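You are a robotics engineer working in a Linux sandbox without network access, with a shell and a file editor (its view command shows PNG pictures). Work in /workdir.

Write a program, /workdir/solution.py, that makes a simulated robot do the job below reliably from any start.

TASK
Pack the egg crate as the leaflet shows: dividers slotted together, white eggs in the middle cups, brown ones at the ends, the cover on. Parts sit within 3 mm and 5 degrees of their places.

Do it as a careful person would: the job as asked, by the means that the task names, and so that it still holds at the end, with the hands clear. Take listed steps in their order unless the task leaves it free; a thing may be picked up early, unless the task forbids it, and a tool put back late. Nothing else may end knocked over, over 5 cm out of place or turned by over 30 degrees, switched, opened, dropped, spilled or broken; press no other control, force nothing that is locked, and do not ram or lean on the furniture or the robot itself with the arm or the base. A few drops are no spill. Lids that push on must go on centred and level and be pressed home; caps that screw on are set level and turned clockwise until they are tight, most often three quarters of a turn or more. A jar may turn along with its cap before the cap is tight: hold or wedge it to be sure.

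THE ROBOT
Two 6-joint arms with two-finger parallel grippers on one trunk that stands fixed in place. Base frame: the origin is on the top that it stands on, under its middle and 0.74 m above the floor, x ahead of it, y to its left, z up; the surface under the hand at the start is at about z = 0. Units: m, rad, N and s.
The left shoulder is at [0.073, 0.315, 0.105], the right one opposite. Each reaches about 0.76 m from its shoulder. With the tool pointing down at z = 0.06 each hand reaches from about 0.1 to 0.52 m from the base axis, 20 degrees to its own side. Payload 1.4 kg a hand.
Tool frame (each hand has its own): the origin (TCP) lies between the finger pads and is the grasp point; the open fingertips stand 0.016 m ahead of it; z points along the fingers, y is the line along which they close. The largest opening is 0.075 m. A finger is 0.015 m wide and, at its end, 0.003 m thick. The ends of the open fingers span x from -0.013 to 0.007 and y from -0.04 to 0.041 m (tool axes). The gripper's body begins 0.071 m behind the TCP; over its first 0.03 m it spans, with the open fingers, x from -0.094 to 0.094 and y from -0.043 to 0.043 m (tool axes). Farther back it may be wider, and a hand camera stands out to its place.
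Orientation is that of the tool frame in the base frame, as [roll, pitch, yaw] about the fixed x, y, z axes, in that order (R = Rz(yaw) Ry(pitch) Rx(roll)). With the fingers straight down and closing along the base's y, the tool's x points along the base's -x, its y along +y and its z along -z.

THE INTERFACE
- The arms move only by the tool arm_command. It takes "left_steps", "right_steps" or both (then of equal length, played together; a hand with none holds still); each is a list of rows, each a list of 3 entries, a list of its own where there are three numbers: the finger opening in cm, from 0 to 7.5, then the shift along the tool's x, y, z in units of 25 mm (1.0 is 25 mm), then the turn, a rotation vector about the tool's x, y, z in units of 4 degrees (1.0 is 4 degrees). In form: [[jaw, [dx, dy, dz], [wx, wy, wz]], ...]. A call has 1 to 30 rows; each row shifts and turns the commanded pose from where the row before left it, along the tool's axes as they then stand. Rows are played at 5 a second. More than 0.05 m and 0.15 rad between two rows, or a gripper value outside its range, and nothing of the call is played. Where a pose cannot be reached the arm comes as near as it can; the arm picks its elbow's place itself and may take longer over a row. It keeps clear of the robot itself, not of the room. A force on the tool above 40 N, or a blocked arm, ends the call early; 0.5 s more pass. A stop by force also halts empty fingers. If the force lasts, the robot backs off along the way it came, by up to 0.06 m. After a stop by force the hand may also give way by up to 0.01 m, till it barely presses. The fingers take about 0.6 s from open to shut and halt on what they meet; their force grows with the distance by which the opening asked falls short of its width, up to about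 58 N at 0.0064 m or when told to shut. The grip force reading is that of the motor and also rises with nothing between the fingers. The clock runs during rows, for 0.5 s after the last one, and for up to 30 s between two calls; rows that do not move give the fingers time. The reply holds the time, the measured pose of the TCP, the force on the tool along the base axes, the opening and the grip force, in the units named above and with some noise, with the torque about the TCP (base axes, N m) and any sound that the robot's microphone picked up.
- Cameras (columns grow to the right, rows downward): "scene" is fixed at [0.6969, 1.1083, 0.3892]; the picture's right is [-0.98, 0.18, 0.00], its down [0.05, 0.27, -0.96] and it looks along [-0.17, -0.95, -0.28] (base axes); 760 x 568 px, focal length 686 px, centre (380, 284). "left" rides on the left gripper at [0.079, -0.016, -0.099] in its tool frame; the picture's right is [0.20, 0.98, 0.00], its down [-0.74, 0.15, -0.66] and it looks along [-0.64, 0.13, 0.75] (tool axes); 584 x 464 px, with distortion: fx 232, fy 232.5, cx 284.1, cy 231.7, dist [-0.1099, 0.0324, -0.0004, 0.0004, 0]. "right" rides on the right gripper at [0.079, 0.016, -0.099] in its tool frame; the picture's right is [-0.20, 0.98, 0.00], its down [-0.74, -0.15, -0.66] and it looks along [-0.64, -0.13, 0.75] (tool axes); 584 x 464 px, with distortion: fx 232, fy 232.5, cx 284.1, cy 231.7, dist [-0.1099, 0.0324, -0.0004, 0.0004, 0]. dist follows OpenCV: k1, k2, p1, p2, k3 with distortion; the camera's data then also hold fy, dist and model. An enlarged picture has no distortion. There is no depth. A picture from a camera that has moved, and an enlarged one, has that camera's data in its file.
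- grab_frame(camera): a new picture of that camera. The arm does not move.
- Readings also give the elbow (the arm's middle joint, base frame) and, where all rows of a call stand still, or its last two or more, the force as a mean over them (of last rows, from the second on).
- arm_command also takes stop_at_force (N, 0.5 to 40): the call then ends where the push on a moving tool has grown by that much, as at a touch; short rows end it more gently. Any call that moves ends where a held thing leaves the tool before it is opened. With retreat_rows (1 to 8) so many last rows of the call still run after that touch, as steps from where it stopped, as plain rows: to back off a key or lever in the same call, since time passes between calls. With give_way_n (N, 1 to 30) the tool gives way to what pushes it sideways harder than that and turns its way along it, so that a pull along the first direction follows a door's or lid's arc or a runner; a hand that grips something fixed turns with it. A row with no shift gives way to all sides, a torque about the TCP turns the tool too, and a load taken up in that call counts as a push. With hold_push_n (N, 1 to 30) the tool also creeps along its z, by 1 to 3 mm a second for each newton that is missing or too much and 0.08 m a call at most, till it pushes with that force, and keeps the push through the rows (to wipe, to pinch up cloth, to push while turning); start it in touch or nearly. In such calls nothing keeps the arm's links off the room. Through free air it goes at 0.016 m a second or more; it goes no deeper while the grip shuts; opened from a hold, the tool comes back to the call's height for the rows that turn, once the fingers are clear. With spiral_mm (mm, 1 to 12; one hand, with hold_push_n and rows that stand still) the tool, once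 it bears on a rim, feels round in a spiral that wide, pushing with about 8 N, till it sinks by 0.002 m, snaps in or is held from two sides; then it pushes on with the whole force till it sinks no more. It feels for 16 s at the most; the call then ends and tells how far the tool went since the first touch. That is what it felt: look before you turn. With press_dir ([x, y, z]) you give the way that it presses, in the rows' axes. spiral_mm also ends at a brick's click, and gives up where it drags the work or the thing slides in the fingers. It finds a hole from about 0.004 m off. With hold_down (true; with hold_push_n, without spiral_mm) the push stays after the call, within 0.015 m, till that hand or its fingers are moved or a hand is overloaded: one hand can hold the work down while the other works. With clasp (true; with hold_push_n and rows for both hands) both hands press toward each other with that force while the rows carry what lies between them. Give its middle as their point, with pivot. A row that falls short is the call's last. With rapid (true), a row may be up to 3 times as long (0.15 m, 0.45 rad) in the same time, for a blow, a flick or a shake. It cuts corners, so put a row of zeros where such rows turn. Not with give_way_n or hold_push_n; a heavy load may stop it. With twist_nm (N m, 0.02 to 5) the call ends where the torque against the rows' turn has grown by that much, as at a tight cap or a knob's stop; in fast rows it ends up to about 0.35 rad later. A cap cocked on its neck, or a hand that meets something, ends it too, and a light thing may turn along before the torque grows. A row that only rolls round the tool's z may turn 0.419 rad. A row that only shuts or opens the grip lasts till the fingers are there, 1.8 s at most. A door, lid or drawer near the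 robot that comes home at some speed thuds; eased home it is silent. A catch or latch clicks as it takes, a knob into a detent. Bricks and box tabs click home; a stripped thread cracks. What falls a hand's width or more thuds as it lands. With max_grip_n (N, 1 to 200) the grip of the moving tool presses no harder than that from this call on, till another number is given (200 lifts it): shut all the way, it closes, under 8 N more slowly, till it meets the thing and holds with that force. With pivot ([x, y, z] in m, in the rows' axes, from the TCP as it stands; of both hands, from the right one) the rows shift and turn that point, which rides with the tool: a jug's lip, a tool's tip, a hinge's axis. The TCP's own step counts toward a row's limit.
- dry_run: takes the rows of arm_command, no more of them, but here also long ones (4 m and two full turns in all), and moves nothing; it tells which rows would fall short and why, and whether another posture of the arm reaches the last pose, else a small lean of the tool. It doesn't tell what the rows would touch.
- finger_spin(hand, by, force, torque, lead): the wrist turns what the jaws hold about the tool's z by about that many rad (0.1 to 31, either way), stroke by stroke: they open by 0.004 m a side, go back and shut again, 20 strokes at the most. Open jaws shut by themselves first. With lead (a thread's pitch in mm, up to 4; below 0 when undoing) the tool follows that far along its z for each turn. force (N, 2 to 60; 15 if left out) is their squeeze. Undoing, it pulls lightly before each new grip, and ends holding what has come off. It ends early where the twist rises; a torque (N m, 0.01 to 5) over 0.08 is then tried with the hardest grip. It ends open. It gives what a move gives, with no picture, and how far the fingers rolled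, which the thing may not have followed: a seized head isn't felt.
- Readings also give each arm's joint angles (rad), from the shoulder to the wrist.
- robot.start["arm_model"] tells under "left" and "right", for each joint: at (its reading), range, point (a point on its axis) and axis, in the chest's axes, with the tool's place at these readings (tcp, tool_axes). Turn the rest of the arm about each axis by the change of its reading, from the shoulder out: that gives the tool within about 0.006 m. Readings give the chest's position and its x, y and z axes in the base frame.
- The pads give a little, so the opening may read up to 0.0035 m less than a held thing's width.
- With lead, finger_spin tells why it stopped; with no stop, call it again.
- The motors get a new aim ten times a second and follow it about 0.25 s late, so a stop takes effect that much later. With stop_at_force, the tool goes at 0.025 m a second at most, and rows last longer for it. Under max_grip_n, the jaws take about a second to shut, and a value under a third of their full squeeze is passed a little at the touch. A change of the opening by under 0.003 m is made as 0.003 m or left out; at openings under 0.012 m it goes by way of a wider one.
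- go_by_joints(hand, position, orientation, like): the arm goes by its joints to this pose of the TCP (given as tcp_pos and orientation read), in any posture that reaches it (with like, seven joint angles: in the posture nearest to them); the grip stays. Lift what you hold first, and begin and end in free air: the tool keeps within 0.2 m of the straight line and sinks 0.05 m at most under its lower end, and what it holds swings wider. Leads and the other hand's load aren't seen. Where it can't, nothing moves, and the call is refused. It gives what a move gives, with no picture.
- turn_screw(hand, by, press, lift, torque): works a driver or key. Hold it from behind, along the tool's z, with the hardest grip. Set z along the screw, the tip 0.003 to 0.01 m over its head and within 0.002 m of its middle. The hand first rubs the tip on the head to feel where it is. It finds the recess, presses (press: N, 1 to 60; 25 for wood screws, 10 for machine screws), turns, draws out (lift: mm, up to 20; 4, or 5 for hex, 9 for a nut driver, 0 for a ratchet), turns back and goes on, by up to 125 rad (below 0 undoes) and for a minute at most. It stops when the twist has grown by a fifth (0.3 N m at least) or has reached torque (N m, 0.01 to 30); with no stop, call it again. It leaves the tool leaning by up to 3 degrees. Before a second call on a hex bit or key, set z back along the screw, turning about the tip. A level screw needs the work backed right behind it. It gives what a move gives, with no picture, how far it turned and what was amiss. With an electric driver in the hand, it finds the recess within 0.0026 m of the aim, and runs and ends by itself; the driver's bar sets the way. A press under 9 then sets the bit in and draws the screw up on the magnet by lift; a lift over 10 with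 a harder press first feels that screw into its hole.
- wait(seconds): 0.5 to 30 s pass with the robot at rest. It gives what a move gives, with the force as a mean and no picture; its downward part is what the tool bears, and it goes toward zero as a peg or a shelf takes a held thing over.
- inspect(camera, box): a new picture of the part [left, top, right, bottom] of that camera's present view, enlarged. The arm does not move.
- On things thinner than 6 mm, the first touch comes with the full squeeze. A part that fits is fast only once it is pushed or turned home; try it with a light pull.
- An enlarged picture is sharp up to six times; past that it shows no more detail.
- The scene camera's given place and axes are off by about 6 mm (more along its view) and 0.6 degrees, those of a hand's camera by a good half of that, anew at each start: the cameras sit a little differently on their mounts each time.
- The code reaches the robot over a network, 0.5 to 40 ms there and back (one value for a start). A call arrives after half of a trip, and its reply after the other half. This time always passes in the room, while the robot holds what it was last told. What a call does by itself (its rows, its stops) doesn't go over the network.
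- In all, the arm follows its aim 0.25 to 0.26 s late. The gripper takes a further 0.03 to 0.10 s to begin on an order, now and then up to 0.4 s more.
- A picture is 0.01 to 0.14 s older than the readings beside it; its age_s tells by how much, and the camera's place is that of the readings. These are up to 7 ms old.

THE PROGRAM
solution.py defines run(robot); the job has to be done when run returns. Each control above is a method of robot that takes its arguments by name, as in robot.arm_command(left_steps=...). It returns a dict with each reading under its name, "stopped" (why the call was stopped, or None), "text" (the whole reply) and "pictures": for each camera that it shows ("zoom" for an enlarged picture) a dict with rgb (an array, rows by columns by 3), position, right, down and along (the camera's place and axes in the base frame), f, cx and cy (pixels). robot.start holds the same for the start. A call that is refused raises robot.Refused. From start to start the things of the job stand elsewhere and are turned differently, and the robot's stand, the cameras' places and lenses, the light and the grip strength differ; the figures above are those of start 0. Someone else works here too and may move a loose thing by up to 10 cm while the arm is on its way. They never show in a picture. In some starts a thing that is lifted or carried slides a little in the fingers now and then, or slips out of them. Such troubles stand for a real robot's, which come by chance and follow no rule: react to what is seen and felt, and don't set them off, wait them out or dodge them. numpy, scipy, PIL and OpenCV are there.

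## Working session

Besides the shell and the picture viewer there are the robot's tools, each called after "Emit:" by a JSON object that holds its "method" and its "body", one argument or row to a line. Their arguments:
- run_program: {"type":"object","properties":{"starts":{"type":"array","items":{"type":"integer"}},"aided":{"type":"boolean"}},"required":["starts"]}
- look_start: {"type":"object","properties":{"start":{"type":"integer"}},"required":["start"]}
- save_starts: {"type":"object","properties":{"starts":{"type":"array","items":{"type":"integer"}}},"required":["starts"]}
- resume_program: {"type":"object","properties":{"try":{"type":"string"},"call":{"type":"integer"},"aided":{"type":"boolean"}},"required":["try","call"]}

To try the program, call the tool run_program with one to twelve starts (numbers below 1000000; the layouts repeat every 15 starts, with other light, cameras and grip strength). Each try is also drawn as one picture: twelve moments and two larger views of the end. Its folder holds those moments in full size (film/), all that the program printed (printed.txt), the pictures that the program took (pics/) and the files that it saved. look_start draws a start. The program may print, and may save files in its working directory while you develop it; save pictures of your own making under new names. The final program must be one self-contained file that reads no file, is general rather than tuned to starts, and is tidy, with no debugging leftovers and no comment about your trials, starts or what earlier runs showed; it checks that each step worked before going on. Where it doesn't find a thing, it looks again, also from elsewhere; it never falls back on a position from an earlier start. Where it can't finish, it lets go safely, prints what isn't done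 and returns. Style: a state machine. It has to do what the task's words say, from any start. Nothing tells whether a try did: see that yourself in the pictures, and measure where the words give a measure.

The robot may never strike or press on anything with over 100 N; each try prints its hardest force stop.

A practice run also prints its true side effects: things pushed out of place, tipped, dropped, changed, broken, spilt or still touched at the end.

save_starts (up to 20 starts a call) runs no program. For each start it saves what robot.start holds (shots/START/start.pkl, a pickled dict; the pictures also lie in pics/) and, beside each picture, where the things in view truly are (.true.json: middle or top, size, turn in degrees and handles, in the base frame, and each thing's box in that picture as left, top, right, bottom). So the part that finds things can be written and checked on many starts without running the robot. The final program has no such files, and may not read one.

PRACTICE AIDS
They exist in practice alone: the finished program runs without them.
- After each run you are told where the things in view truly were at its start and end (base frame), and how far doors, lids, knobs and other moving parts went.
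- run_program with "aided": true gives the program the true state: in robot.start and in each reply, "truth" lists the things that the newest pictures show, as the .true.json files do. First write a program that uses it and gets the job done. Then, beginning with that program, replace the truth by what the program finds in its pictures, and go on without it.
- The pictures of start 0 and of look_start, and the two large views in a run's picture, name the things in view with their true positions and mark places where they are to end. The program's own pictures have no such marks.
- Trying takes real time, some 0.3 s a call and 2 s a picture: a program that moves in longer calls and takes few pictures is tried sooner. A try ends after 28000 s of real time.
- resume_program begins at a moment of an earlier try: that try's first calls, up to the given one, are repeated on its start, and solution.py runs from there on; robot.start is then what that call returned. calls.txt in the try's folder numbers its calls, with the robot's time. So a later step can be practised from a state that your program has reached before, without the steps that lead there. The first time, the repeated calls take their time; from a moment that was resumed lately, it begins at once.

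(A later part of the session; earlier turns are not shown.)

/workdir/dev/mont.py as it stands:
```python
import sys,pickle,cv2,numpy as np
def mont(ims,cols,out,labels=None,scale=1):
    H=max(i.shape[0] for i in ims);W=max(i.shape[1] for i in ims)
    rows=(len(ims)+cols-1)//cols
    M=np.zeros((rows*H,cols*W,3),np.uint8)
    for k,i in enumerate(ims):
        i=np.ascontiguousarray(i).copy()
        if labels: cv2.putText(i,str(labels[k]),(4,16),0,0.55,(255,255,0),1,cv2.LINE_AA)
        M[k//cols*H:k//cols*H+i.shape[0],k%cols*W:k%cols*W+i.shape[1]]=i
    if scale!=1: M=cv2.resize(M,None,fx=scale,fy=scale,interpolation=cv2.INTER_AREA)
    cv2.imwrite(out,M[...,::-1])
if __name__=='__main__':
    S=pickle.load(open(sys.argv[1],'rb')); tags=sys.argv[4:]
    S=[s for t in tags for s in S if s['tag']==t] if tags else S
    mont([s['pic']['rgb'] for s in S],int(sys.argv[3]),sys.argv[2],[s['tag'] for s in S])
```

Emit:
{"method": "run_program", "body": {
  "starts": [0,1],
  "aided": true
}}

```text
start 0: the program ran to its end; ended at 340 s after 273 calls; force stops 0; side effects: none; picture: runs/010_start0/film.png
truly, at the start (base frame, m): egg crate middle [0.414, 0.224, 0.014], turned 123.0 degrees; long divider middle [0.619, 0.4, 0.019], turned -135.0 degrees; short divider middle [0.555, 0.463, 0.019], turned -135.0 degrees; short divider middle [0.587, 0.431, 0.019], turned -135.0 degrees; brown hen egg middle [0.247, -0.021, 0.038], turned -135.0 degrees; white hen egg middle [0.302, 0.035, 0.038], turned -135.0 degrees; brown hen egg middle [0.192, -0.076, 0.038], turned -135.0 degrees; brown hen egg middle [0.247, 0.09, 0.038], turned -135.0 degrees; white hen egg middle [0.136, -0.021, 0.038], turned -135.0 degrees; brown hen egg middle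 [0.192, 0.035, 0.038], turned -135.0 degrees; crate cover middle [0.762, 0.174, 0.047], turned -95.0 degrees; leaflet middle [0.516, -0.177, 0.133], turned -133.0 degrees
truly, at the end (base frame, m): egg crate middle [0.413, 0.224, 0.014], turned 123.0 degrees; long divider middle [0.414, 0.224, 0.024], turned 123.0 degrees; short divider middle [0.555, 0.463, 0.019], turned -135.0 degrees; short divider middle [0.43, 0.199, 0.024], turned -147.0 degrees; brown hen egg middle [0.247, -0.021, 0.038], turned -135.0 degrees; white hen egg middle [0.302, 0.035, 0.038], turned -135.0 degrees; brown hen egg middle [0.192, -0.076, 0.038], turned -135.0 degrees; brown hen egg middle [0.247, 0.09, 0.038], turned -135.0 degrees; white hen egg middle [0.136, -0.021, 0.038], turned -135.0 degrees; brown hen egg middle [0.192, 0.035, 0.038], turned -135.0 degrees; crate cover middle [0.762, 0.174, 0.047], turned -95.0 degrees; leaflet middle [0.516, -0.177, 0.133], turned -133.0 degrees
 1 7 V 1 -- (0.4 0.2 18.5 | 0.01 -0.01 -0.07) (0.2 0.8 15.5 | -0.11 0.40 -0.38) -0.4 z 15.5 -0.4 pitch -0.1
   see v41 left crate: s0.96 n576 (-0.2 -1.0 -0.1 | 0.01 0.03 -0.18)
   see v41 left short: s0.71 n49 (-0.1 -0.0 -0.3 | -0.08 0.10 -0.01)
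   see v42 scene crate: s0.92 n543 (0.1 1.1 -0.1 | -0.01 0.01 0.17)
   see v42 scene short: s0.77 n99 (0.4 -0.1 -0.3 | -0.30 -0.10 0.04)
TRIAL 1 8 V 2 -- (0.2 -0.8 19.7 | -0.24 0.08 0.11) (-2.6 -0.4 15.8 | -0.65 0.84 -0.20) 1.1 z 15.8 1.1 pitch -0.2
   see v43 left crate: s0.93 n563 (0.3 1.9 -0.1 | 0.00 0.01 0.24)
   see v43 left short: s0.70 n48 (-0.2 -0.1 -0.0 | -0.07 0.02 -0.03)
TRIAL 1 9 V 0 -- (0.3 1.1 17.3 | 0.44 -0.14 0.08) (-1.0 -0.5 14.3 | 0.02 0.32 0.26) 0.2 z 14.3 0.2 pitch -0.2
   see v44 left crate: s0.95 n570 (0.0 -0.4 0.1 | 0.02 0.01 0.01)
   see v44 left short: s0.69 n47 (0.2 0.2 0.1 | 0.03 -0.02 -0.02)
TRIAL 1 10 V 1 -- (-0.5 -0.4 20.7 | -0.12 0.21 0.01) (-0.8 0.2 11.7 | 0.29 0.22 -0.21) -0.5 z 9.7 0.9 pitch -0.1
   see v45 left crate: s0.96 n575 (-0.1 -1.5 0.2 | -0.00 -0.03 -0.24)
   see v45 left short: s0.72 n50 (0.2 0.2 -0.3 | 0.03 0.10 -0.04)
TRIAL 1 11 V 2 -- (0.4 -0.1 19.0 | -0.08 0.19 0.01) (-1.3 0.6 16.2 | -0.86 0.88 0.05) 2.9 z 16.2 2.9 pitch -0.1
   see v46 left crate: s0.94 n566 (0.1 2.0 -0.1 | 0.01 0.03 0.25)
   see v46 left short: s0.67 n47 (-0.3 -0.2 -0.3 | -0.13 0.28 -0.01)
   see v47 scene crate: s0.93 n557 (-0.1 -1.1 0.2 | 0.01 -0.01 -0.24)
   see v47 scene short: s0.68 n86 (0.2 -0.3 0.2 | -0.12 -0.21 -0.04)
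TRIAL 1 12 V 0 -- (0.0 -0.6 18.3 | 0.03 -0.05 -0.07) (0.2 -0.4 14.2 | -0.09 0.11 -0.03) 0.7 z 14.2 0.7 pitch -0.2
   see v48 left crate: s0.95 n572 (0.1 -0.1 -0.0 | -0.01 0.01 0.02)
   see v48 left short: s0.64 n44 (-0.1 -0.0 -0.1 | -0.05 0.05 0.01)
TRIAL 1 13 V 1 -- (0.9 0.4 17.7 | 0.07 -0.05 -0.09) (-0.7 0.1 11.8 | 0.17 0.42 -0.20) -0.4 z 10.4 0.2 pitch -0.2
   see v49 left crate: s0.96 n577 (-0.2 -1.3 0.2 | -0.02 0.01 -0.25)
   see v49 left short: s0.70 n48 (-0.3 -0.2 -0.3 | -0.18 0.34 -0.02)
TRIAL 1 14 V 2 -- (0.8 -0.2 19.3 | 0.03 -0.17 0.02) (-2.8 -0.5 15.5 | -0.44 0.33 -0.18) 0.5 z 15.5 0.5 pitch -0.2
   see v50 left crate: s0.94 n565 (0.0 1.3 -0.2 | 0.02 -0.02 0.29)
   see v50 left short: s0.61 n43 (0.1 0.1 0.2 | 0.08 -0.10 0.00)
TRIAL 1 15 V 0 -- (0.5 0.1 18.8 | 0.11 0.10 -0.04) (0.6 -1.2 15.5 | -0.01 0.35 -0.05) 3.8 z 15.5 3.8 pitch -0.1
   see v51 left crate: s0.97 n631 (0.3 0.0 0.2 | 0.05 -0.03 -0.06)
   see v51 left short: s0.53 n96 (0.1 -0.2 0.0 | 0.06 -0.23 0.15)

start 1: the program ran to its end; ended at 309 s after 246 calls; force stops 0; side effects: none; picture: runs/010_start1/film.png
truly, at the start (base frame, m): egg crate middle [0.403, 0.153, 0.014], turned -126.0 degrees; long divider middle [0.583, 0.435, 0.019], turned -135.0 degrees; short divider middle [0.52, 0.499, 0.019], turned -135.0 degrees; short divider middle [0.552, 0.467, 0.019], turned -135.0 degrees; brown hen egg middle [0.211, 0.015, 0.038], turned -135.0 degrees; white hen egg middle [0.267, 0.07, 0.038], turned -135.0 degrees; brown hen egg middle [0.156, -0.04, 0.038], turned -135.0 degrees; brown hen egg middle [0.211, 0.125, 0.038], turned -135.0 degrees; white hen egg middle [0.101, 0.015, 0.038], turned -135.0 degrees; brown hen egg middle [0.156, 0.07, 0.038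], turned -135.0 degrees; crate cover middle [0.758, 0.305, 0.047], turned 93.0 degrees; leaflet middle [0.516, -0.074, 0.133], turned -126.0 degrees
truly, at the end (base frame, m): egg crate middle [0.403, 0.153, 0.014], turned -126.0 degrees; long divider middle [0.402, 0.152, 0.024], turned -126.0 degrees; short divider middle [0.52, 0.499, 0.019], turned -135.0 degrees; short divider middle [0.42, 0.177, 0.024], turned 144.0 degrees; brown hen egg middle [0.211, 0.015, 0.038], turned -135.0 degrees; white hen egg middle [0.267, 0.07, 0.038], turned -135.0 degrees; brown hen egg middle [0.156, -0.04, 0.038], turned -135.0 degrees; brown hen egg middle [0.211, 0.125, 0.038], turned -135.0 degrees; white hen egg middle [0.101, 0.015, 0.038], turned -135.0 degrees; brown hen egg middle [0.156, 0.07, 0.038], turned -135.0 degrees; crate cover middle [0.758, 0.305, 0.047], turned 93.0 degrees; leaflet middle [0.516, -0.074, 0.133], turned -126.0 degrees
3 3.91 0.26)
TRIAL 1 4 V 1 -- (-0.1 0.2 19.4 | 0.16 0.21 -0.07) (-1.2 3.8 15.0 | 1.51 -0.31 -0.52) 1.4 z 15.0 1.4 pitch 0.4
   see v35 left crate: s0.95 n535 (0.4 0.2 0.0 | 0.03 0.04 0.16)
   see v35 left short: s0.58 n43 (-0.0 -0.0 0.1 | 0.24 0.35 -0.01)
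TRIAL 1 5 V 2 -- (-0.1 -0.2 17.8 | 0.04 -0.11 -0.07) (-0.8 2.1 15.4 | 0.78 -0.07 -0.12) 2.0 z 15.4 2.0 pitch 0.6
   see v36 left crate: s0.93 n524 (-0.4 -0.6 0.0 | 0.05 -0.02 -0.13)
   see v36 left short: s0.54 n39 (-0.1 0.0 -0.0 | 0.17 0.26 -0.01)
TRIAL 1 6 V 0 -- (-0.9 -0.1 18.4 | -0.04 0.12 0.23) (-1.1 -0.4 15.8 | 0.08 0.18 0.02) 1.9 z 15.8 1.9 pitch 0.7
   see v37 left crate: s0.93 n520 (0.0 0.4 -0.2 | -0.01 0.06 -0.01)
   see v37 left short: s0.53 n38 (-0.2 0.1 -0.2 | 0.19 0.23 -0.05)
TRIAL 1 7 V 1 -- (0.4 -0.1 18.6 | 0.06 -0.11 -0.05) (-1.4 3.3 15.4 | 0.91 0.14 -0.25) 2.2 z 15.4 2.2 pitch 0.8
   see v38 left crate: s0.92 n512 (0.1 0.1 0.0 | 0.03 -0.03 0.02)
   see v38 left short: s0.58 n42 (-0.2 0.1 -0.1 | 0.07 0.06 -0.01)
   see v39 scene crate: s0.88 n492 (-0.2 -0.6 -0.3 | -0.05 -0.01 -0.05)
   see v39 scene short: s0.57 n78 (2.5 -1.2 0.3 | -0.26 0.04 0.19)
TRIAL 1 8 V 2 -- (0.1 -0.4 18.3 | 0.03 0.14 -0.23) (-0.3 3.1 15.3 | 0.83 0.18 -0.45) 1.2 z 15.3 1.2 pitch 0.7
   see v40 left crate: s0.91 n513 (0.5 0.7 0.3 | -0.00 -0.00 0.16)
   see v40 left short: s0.43 n30 (0.1 -0.1 -0.0 | 0.16 0.02 0.00)
TRIAL 1 9 V 0 -- (-0.6 0.1 20.0 | 0.09 0.27 0.18) (-0.8 0.6 15.7 | 0.37 0.39 0.11) 3.0 z 15.7 3.0 pitch 0.6
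   see v41 left crate: s0.92 n522 (-0.2 -0.6 -0.2 | -0.05 0.01 -0.05)
   see v41 left short: s0.54 n37 (-0.1 0.0 -0.2 | 0.09 0.06 -0.03)
TRIAL 1 10 V 1 OK (0.0 -0.7 17.9 | 0.07 0.03 0.05) (-0.4 0.2 10.7 | 0.37 -0.33 0.02) 0.1 z 7.1 1.0 pitch 0.6
   see v42 left crate: s0.93 n525 (-0.2 -0.6 0.1 | 0.06 -0.02 -0.09)
   see v42 left short: s0.57 n39 (-0.1 0.1 -0.2 | 0.23 0.17 -0.03)
TRIAL 1 11 V 2 -- (0.3 -0.5 17.9 | 0.04 0.10 0.02) (-0.7 2.5 15.1 | 0.84 0.30 -0.19) 2.0 z 15.1 2.0 pitch 0.6
   see v43 left crate: s0.92 n525 (0.1 0.5 -0.1 | -0.04 0.01 0.13)
   see v43 left short: s0.47 n33 (-0.4 0.3 -0.1 | -0.06 -0.05 -0.06)
   see v44 scene crate: s0.89 n499 (-0.5 -0.9 -0.5 | -0.05 -0.02 -0.15)
   see v44 scene short: s0.58 n79 (0.6 -0.8 0.1 | 0.24 0.41 -0.10)
TRIAL 1 12 V 0 OK (-0.7 -1.1 18.0 | -0.07 -0.19 0.29) (-1.0 0.3 12.2 | 0.61 -0.04 0.22) 0.0 z 7.7 -0.6 pitch 0.8
   see v45 left crate: s0.93 n557 (-0.2 0.1 0.4 | 0.02 -0.02 -0.04)
   see v45 left short: s0.45 n71 (-0.0 0.3 0.1 | 0.66 -0.73 -0.16)
```

```bash
cd /workdir; grep -h "TRIAL\|in hand\|^grip" runs/010_start*/printed.txt | cut -c1-200
```

```text
grip 147 0.6542248053026698 [0.01 0.  ]
in hand (0.7 0.2 0.6 | -0.21 0.35 0.05)
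TRIAL 0 0 V 0 -- (0.4 -0.0 17.7 | 0.34 -0.06 0.07) (-0.2 -1.5 15.1 | 0.15 0.05 0.15) 3.7 z 15.1 3.7 pitch -0.2
TRIAL 0 1 V 1 -- (0.4 -0.2 19.4 | -0.11 0.18 0.10) (-1.0 -2.4 15.9 | -0.86 0.62 0.31) 3.4 z 15.9 3.4 pitch -0.2
TRIAL 0 2 V 2 -- (-0.0 0.4 18.3 | 0.09 -0.04 -0.06) (-0.5 0.6 15.7 | -0.25 0.35 0.07) 2.1 z 15.7 2.1 pitch -0.1
TRIAL 0 3 V 0 -- (-0.4 0.0 19.1 | 0.12 0.03 -0.02) (1.2 0.5 13.4 | 0.40 -0.19 0.11) 0.6 z 10.6 0.4 pitch -0.1
TRIAL 0 4 V 1 -- (0.1 -0.1 18.6 | -0.05 0.02 -0.12) (-1.4 -1.8 16.4 | -0.06 0.31 -0.00) 3.3 z 16.4 3.3 pitch -0.1
TRIAL 0 5 V 2 OK (0.4 0.1 19.8 | 0.03 0.11 0.18) (0.4 -0.6 10.5 | 0.13 -0.28 0.22) -0.9 z 6.9 0.6 pitch -0.1
TRIAL 0 6 V 0 OK (-0.0 0.2 18.6 | 0.12 0.01 -0.08) (-0.1 -0.4 13.0 | -0.39 0.40 -0.10) 0.5 z 9.0 0.3 pitch -0.2
TRIAL 0 7 V 1 -- (0.4 -0.1 19.9 | -0.14 0.11 0.11) (-3.9 -2.0 14.2 | -0.54 1.08 -0.18) 0.5 z 14.2 0.5 pitch -0.1
TRIAL 0 8 V 2 OK (1.0 0.4 17.0 | 0.18 -0.15 0.22) (1.1 -0.7 10.9 | 0.04 0.13 0.10) 0.9 z 7.7 -1.0 pitch 0.3
TRIAL 0 9 V 0 -- (0.2 0.2 18.7 | 0.10 -0.05 -0.11) (-0.9 -0.9 15.7 | -0.22 0.29 -0.09) 2.6 z 15.7 2.6 pitch 0.2
TRIAL 0 10 V 1 -- (-0.2 -0.4 19.4 | -0.21 0.04 0.17) (-2.1 -2.6 16.6 | -0.41 0.83 0.55) 3.5 z 16.6 3.5 pitch 0.2
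TRIAL 0 11 V 2 -- (0.2 0.1 19.2 | 0.13 0.16 0.17) (-0.5 0.8 15.4 | 0.32 0.17 -0.08) 2.2 z 15.4 2.2 pitch 0.2
TRIAL 0 12 V 0 -- (0.1 0.8 19.2 | -0.07 -0.16 -0.04) (-0.0 0.8 15.5 | -0.19 0.01 -0.00) 2.8 z 15.5 2.8 pitch 0.4
TRIAL 0 13 V 1 OK (-0.6 -0.5 19.4 | 0.02 0.07 -0.13) (0.0 0.5 9.4 | 0.67 -0.31 -0.09) 0.3 z 5.3 -0.3 pitch 0.4
grip 137 0.5563323129985824 [0. 0.]
in hand (0.2 0.0 0.5 | -0.15 -0.21 0.04)
TRIAL 1 0 V 0 -- (-0.7 0.3 19.0 | 0.24 -0.14 -0.05) (-2.7 -1.0 15.6 | 0.05 0.22 0.01) 1.4 z 15.6 1.4 pitch -0.3
TRIAL 1 1 V 1 -- (0.1 0.5 19.2 | 0.20 0.01 -0.12) (-2.9 -0.9 15.9 | -0.25 1.19 -0.42) 1.2 z 15.9 1.2 pitch -0.1
TRIAL 1 2 V 2 -- (-0.6 0.4 17.5 | 0.23 -0.12 -0.03) (-1.5 1.4 15.6 | -0.19 0.37 -0.40) 3.2 z 15.6 3.2 pitch -0.3
TRIAL 1 3 V 0 OK (0.1 -0.2 18.9 | -0.05 -0.07 0.18) (-0.7 -0.5 13.1 | -0.12 0.14 0.14) 1.2 z 9.6 0.0 pitch -0.2
TRIAL 1 4 V 1 -- (0.4 0.1 19.9 | -0.11 0.06 0.08) (0.2 0.6 15.6 | -0.41 1.11 -0.42) 1.9 z 15.6 1.9 pitch -0.2
TRIAL 1 5 V 2 -- (0.2 -0.2 18.6 | 0.11 -0.09 0.17) (-3.1 -1.3 15.8 | -0.55 0.76 0.02) 1.6 z 15.8 1.6 pitch -0.1
TRIAL 1 6 V 0 -- (0.1 -0.1 19.9 | -0.14 0.03 0.19) (-0.2 -0.6 14.9 | -0.38 0.33 0.09) 2.9 z 14.9 2.9 pitch -0.2
TRIAL 1 7 V 1 -- (0.4 0.2 18.5 | 0.01 -0.01 -0.07) (0.2 0.8 15.5 | -0.11 0.40 -0.38) -0.4 z 15.5 -0.4 pitch -0.1
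TRIAL 1 8 V 2 -- (0.2 -0.8 19.7 | -0.24 0.08 0.11) (-2.6 -0.4 15.8 | -0.65 0.84 -0.20) 1.1 z 15.8 1.1 pitch -0.2
TRIAL 1 9 V 0 -- (0.3 1.1 17.3 | 0.44 -0.14 0.08) (-1.0 -0.5 14.3 | 0.02 0.32 0.26) 0.2 z 14.3 0.2 pitch -0.2
TRIAL 1 10 V 1 -- (-0.5 -0.4 20.7 | -0.12 0.21 0.01) (-0.8 0.2 11.7 | 0.29 0.22 -0.21) -0.5 z 9.7 0.9 pitch -0.1
TRIAL 1 11 V 2 -- (0.4 -0.1 19.0 | -0.08 0.19 0.01) (-1.3 0.6 16.2 | -0.86 0.88 0.05) 2.9 z 16.2 2.9 pitch -0.1
TRIAL 1 12 V 0 -- (0.0 -0.6 18.3 | 0.03 -0.05 -0.07) (0.2 -0.4 14.2 | -0.09 0.11 -0.03) 0.7 z 14.2 0.7 pitch -0.2
TRIAL 1 13 V 1 -- (0.9 0.4 17.7 | 0.07 -0.05 -0.09) (-0.7 0.1 11.8 | 0.17 0.42 -0.20) -0.4 z 10.4 0.2 pitch -0.2
TRIAL 1 14 V 2 -- (0.8 -0.2 19.3 | 0.03 -0.17 0.02) (-2.8 -0.5 15.5 | -0.44 0.33 -0.18) 0.5 z 15.5 0.5 pitch -0.2
TRIAL 1 15 V 0 -- (0.5 0.1 18.8 | 0.11 0.10 -0.04) (0.6 -1.2 15.5 | -0.01 0.35 -0.05) 3.8 z 15.5 3.8 pitch -0.1
grip 140 0.5834875966067558 [0.01 0.  ]
in hand (-0.2 0.0 0.9 | -0.00 -0.37 0.12)
TRIAL 0 0 V 0 -- (0.6 1.0 18.9 | 0.20 -0.01 -0.08) (0.0 2.3 15.5 | 0.39 0.12 -0.14) 1.7 z 15.5 1.7 pitch -0.3
TRIAL 0 1 V 1 OK (0.1 0.2 19.6 | 0.10 0.01 0.18) (0.4 0.7 10.8 | 0.55 0.04 0.15) -1.4 z 7.3 0.0 pitch -0.3
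TRIAL 0 2 V 2 -- (-0.1 -0.9 18.6 | -0.27 -0.01 -0.38) (-0.4 -0.5 15.0 | 0.42 0.03 -0.50) 2.0 z 15.0 2.0 pitch -0.3
TRIAL 0 3 V 0 -- (-0.0 0.4 20.7 | 0.36 0.06 -0.03) (0.5 0.9 15.5 | 0.90 0.21 -0.12) 2.4 z 15.5 2.4 pitch -0.2
TRIAL 0 4 V 1 -- (0.4 -0.6 17.7 | -0.19 -0.19 -0.01) (0.3 -0.2 13.1 | 0.50 -0.14 0.11) 0.8 z 13.0 1.7 pitch -0.4
TRIAL 0 5 V 2 -- (-0.0 0.6 19.1 | 0.19 -0.15 -0.05) (0.2 0.2 14.6 | 0.27 0.14 0.17) 2.0 z 14.6 2.0 pitch 0.4
TRIAL 0 6 V 0 -- (-0.0 0.2 18.9 | 0.04 -0.01 -0.03) (-0.0 0.1 14.8 | 0.25 -0.12 -0.14) 3.3 z 14.8 3.3 pitch -0.3
TRIAL 0 7 V 1 OK (-0.1 -0.2 18.9 | 0.02 -0.12 0.06) (0.0 -0.3 11.1 | 0.21 -0.05 -0.05) 0.4 z 7.5 -0.4 pitch 0.0
TRIAL 0 8 V 2 OK (-0.6 0.4 18.3 | 0.13 -0.18 -0.05) (-0.2 -1.2 8.7 | 0.27 -0.05 0.03) -0.2 z 4.5 -0.1 pitch 1.1
TRIAL 0 9 V 0 -- (-0.1 -1.9 18.8 | -0.40 0.04 -0.01) (-0.6 -0.4 15.0 | -0.05 0.06 0.07) 2.4 z 15.0 2.4 pitch 0.9
TRIAL 0 10 V 1 -- (0.1 0.7 19.6 | -0.03 0.05 0.12) (-0.5 2.9 14.6 | 0.87 0.53 0.12) 1.8 z 14.6 1.8 pitch 0.9
TRIAL 0 11 V 2 OK (0.4 -0.1 19.1 | 0.08 0.10 0.13) (-0.5 -0.2 9.1 | 0.07 0.21 0.18) 0.2 z 5.3 0.8 pitch 0.9
grip 132 0.5393623695503633 [0. 0.]
in hand (-0.3 -0.0 -0.7 | 0.04 -0.63 -0.00)
TRIAL 1 0 V 0 -- (0.6 -2.2 18.8 | -0.26 -0.12 0.01) (0.7 -2.4 18.4 | -0.43 -0.13 0.01) 2.8 z 18.4 2.8 pitch -0.5
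TRIAL 1 1 V 1 OK (0.4 -0.3 19.4 | 0.07 0.01 -0.07) (-0.1 0.6 9.6 | -0.10 -0.10 0.00) 0.3 z 6.1 0.3 pitch -2.3
TRIAL 1 2 V 2 OK (-0.4 0.7 20.9 | 0.40 0.09 -0.17) (-0.2 0.8 11.8 | -0.01 0.28 -0.33) 0.7 z 7.3 0.3 pitch -2.2
TRIAL 1 3 V 0 OK (0.2 -0.3 18.6 | -0.04 -0.26 0.08) (0.1 0.2 12.7 | -0.04 -0.26 0.08) 0.8 z 9.0 0.8 pitch -3.4
TRIAL 1 4 V 1 -- (-0.1 0.2 19.4 | 0.16 0.21 -0.07) (-1.2 3.8 15.0 | 1.51 -0.31 -0.52) 1.4 z 15.0 1.4 pitch 0.4
TRIAL 1 5 V 2 -- (-0.1 -0.2 17.8 | 0.04 -0.11 -0.07) (-0.8 2.1 15.4 | 0.78 -0.07 -0.12) 2.0 z 15.4 2.0 pitch 0.6
TRIAL 1 6 V 0 -- (-0.9 -0.1 18.4 | -0.04 0.12 0.23) (-1.1 -0.4 15.8 | 0.08 0.18 0.02) 1.9 z 15.8 1.9 pitch 0.7
TRIAL 1 7 V 1 -- (0.4 -0.1 18.6 | 0.06 -0.11 -0.05) (-1.4 3.3 15.4 | 0.91 0.14 -0.25) 2.2 z 15.4 2.2 pitch 0.8
TRIAL 1 8 V 2 -- (0.1 -0.4 18.3 | 0.03 0.14 -0.23) (-0.3 3.1 15.3 | 0.83 0.18 -0.45) 1.2 z 15.3 1.2 pitch 0.7
TRIAL 1 9 V 0 -- (-0.6 0.1 20.0 | 0.09 0.27 0.18) (-0.8 0.6 15.7 | 0.37 0.39 0.11) 3.0 z 15.7 3.0 pitch 0.6
TRIAL 1 10 V 1 OK (0.0 -0.7 17.9 | 0.07 0.03 0.05) (-0.4 0.2 10.7 | 0.37 -0.33 0.02) 0.1 z 7.1 1.0 pitch 0.6
TRIAL 1 11 V 2 -- (0.3 -0.5 17.9 | 0.04 0.10 0.02) (-0.7 2.5 15.1 | 0.84 0.30 -0.19) 2.0 z 15.1 2.0 pitch 0.6
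TRIAL 1 12 V 0 OK (-0.7 -1.1 18.0 | -0.07 -0.19 0.29) (-1.0 0.3 12.2 | 0.61 -0.04 0.22) 0.0 z 7.7 -0.6 pitch 0.8
```

```bash
cd /workdir; grep "see" runs/010_start1/printed.txt | grep -v "crate\|rack" | sed -n '1,45p'; python3 - <<'E'
import cv2,sys
sys.path.insert(0,'dev')
from mont import mont
R=lambda n,s=1:cv2.imread(f'runs/010_start{s}/v{n:03d}.jpg')[...,::-1]
ims=[R(6),cv2.resize(R(8)[:232,150:442],None,fx=2,fy=2,interpolation=cv2.INTER_CUBIC),cv2.resize(R(9),(584,436)),R(26),cv2.resize(R(33)[:232,150:442],None,fx=2,fy=2,interpolation=cv2.INTER_CUBIC),cv2.resize(R(34),(584,436))]
mont(ims,3,'v/a.png')
E
```

```text
   see v1 scene cover: s0.71 n482 (-1.6 9.9 3.2 | 0.26 0.14 0.08)
   see v1 scene board: s0.74 n135 (2.5 5.4 0.8 | -0.06 -0.00 -0.05)
   see v2 left left: s0.99 n137 (0.9 -1.5 5.8 | 0.02 0.53 0.16)
   see v3 left left: s0.97 n137 (-0.2 -0.0 -0.0 | 0.05 0.47 0.11)
   see v4 left left: s0.97 n166 (-0.1 -0.3 0.1 | 0.01 0.02 -0.04)
   see v4 left long: s0.66 n219 (-0.6 -0.8 0.6 | -0.23 0.04 -0.03)
   see v4 left short: s0.75 n104 (-0.0 0.3 -0.4 | 0.37 0.89 0.51)
   see v4 left short: s0.97 n127 (0.3 1.4 -1.4 | 0.04 -0.18 0.26)
   see v5 left long: s0.63 n176 (0.4 1.4 -0.9 | 0.07 0.21 0.23)
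   see v6 left long: s0.76 n83 (0.9 1.1 -2.2 | 0.62 -0.53 -0.31)
   see v7 left long: s0.69 n84 (0.5 0.6 -0.1 | 0.52 -0.61 -0.37)
   see v8 left long: s0.64 n79 (-0.1 -0.0 -0.7 | -0.30 0.03 -0.13)
   see v9 scene long: s0.51 n94 (-0.2 0.1 -0.5 | -0.31 0.45 0.04)
   see v10 left long: s0.64 n80 (0.0 0.1 -0.2 | 0.01 -0.10 -0.12)
   see v11 left long: s0.67 n84 (0.1 0.3 -0.2 | 0.06 -0.13 -0.09)
   see v12 left long: s0.66 n82 (-0.1 -0.1 -0.2 | -0.14 0.08 -0.03)
   see v13 left long: s0.65 n82 (-0.1 0.0 -0.4 | -0.12 0.07 -0.03)
   see v14 scene long: s0.53 n98 (0.4 0.3 0.5 | 0.23 -0.11 -0.07)
   see v15 left long: s0.67 n83 (0.0 0.1 -0.2 | -0.75 0.57 -0.00)
   see v16 left long: s0.68 n86 (0.2 0.0 -1.6 | 0.17 -0.22 -0.07)
   see v17 left long: s0.52 n66 (-0.1 -0.3 -1.3 | -0.63 0.44 -0.04)
   see v18 left long: s0.61 n78 (-0.1 -0.3 -0.6 | -0.41 0.22 -0.05)
   see v19 scene long: s0.51 n96 (0.2 -0.1 -1.2 | -0.67 0.57 0.19)
   see v20 left long: s0.65 n84 (0.1 0.2 -0.2 | 0.19 -0.16 -0.03)
   see v21 left long: s0.69 n89 (0.1 0.2 -0.2 | 0.03 -0.06 -0.03)
   see v22 left long: s0.64 n83 (0.0 0.1 -0.3 | -0.09 -0.01 -0.01)
   see v23 left long: s0.35 n100 (0.1 -0.0 0.2 | 0.18 0.01 0.10)
   see v24 left left: s0.95 n162 (-0.0 -0.2 0.4 | -0.04 0.00 -0.07)
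   see v24 left short: s0.59 n130 (0.1 0.3 -0.6 | -0.22 -0.26 -0.09)
   see v24 left short: s0.91 n116 (0.0 0.7 -0.4 | 0.27 0.55 0.02)
   see v25 left short: s0.56 n129 (-0.0 0.4 -0.5 | 0.22 0.21 0.04)
   see v26 left short: s0.80 n39 (0.9 0.9 -0.3 | 0.60 -0.80 -0.12)
   see v27 left short: s0.57 n35 (-0.2 -0.0 -0.3 | 0.08 0.45 -0.10)
   see v28 left short: s0.50 n31 (-0.3 0.1 -0.3 | 0.20 0.43 -0.14)
   see v29 scene short: s0.26 n35 (-0.8 0.6 -0.9 | 0.30 0.53 0.12)
   see v30 left short: s0.62 n42 (-1.0 0.7 -0.1 | -1.14 -1.43 -0.06)
   see v31 left short: s0.54 n37 (-0.1 0.0 -0.0 | 0.14 0.16 -0.04)
   see v32 left short: s0.52 n36 (-0.5 0.4 0.4 | -0.95 -1.14 0.01)
   see v33 left short: s0.54 n38 (-0.8 0.7 0.7 | -0.68 -0.87 -0.03)
   see v34 scene short: s0.40 n53 (-2.3 1.7 -2.5 | 2.93 3.91 0.26)
   see v35 left short: s0.58 n43 (-0.0 -0.0 0.1 | 0.24 0.35 -0.01)
   see v36 left short: s0.54 n39 (-0.1 0.0 -0.0 | 0.17 0.26 -0.01)
   see v37 left short: s0.53 n38 (-0.2 0.1 -0.2 | 0.19 0.23 -0.05)
   see v38 left short: s0.58 n42 (-0.2 0.1 -0.1 | 0.07 0.06 -0.01)
   see v39 scene short: s0.57 n78 (2.5 -1.2 0.3 | -0.26 0.04 0.19)
```

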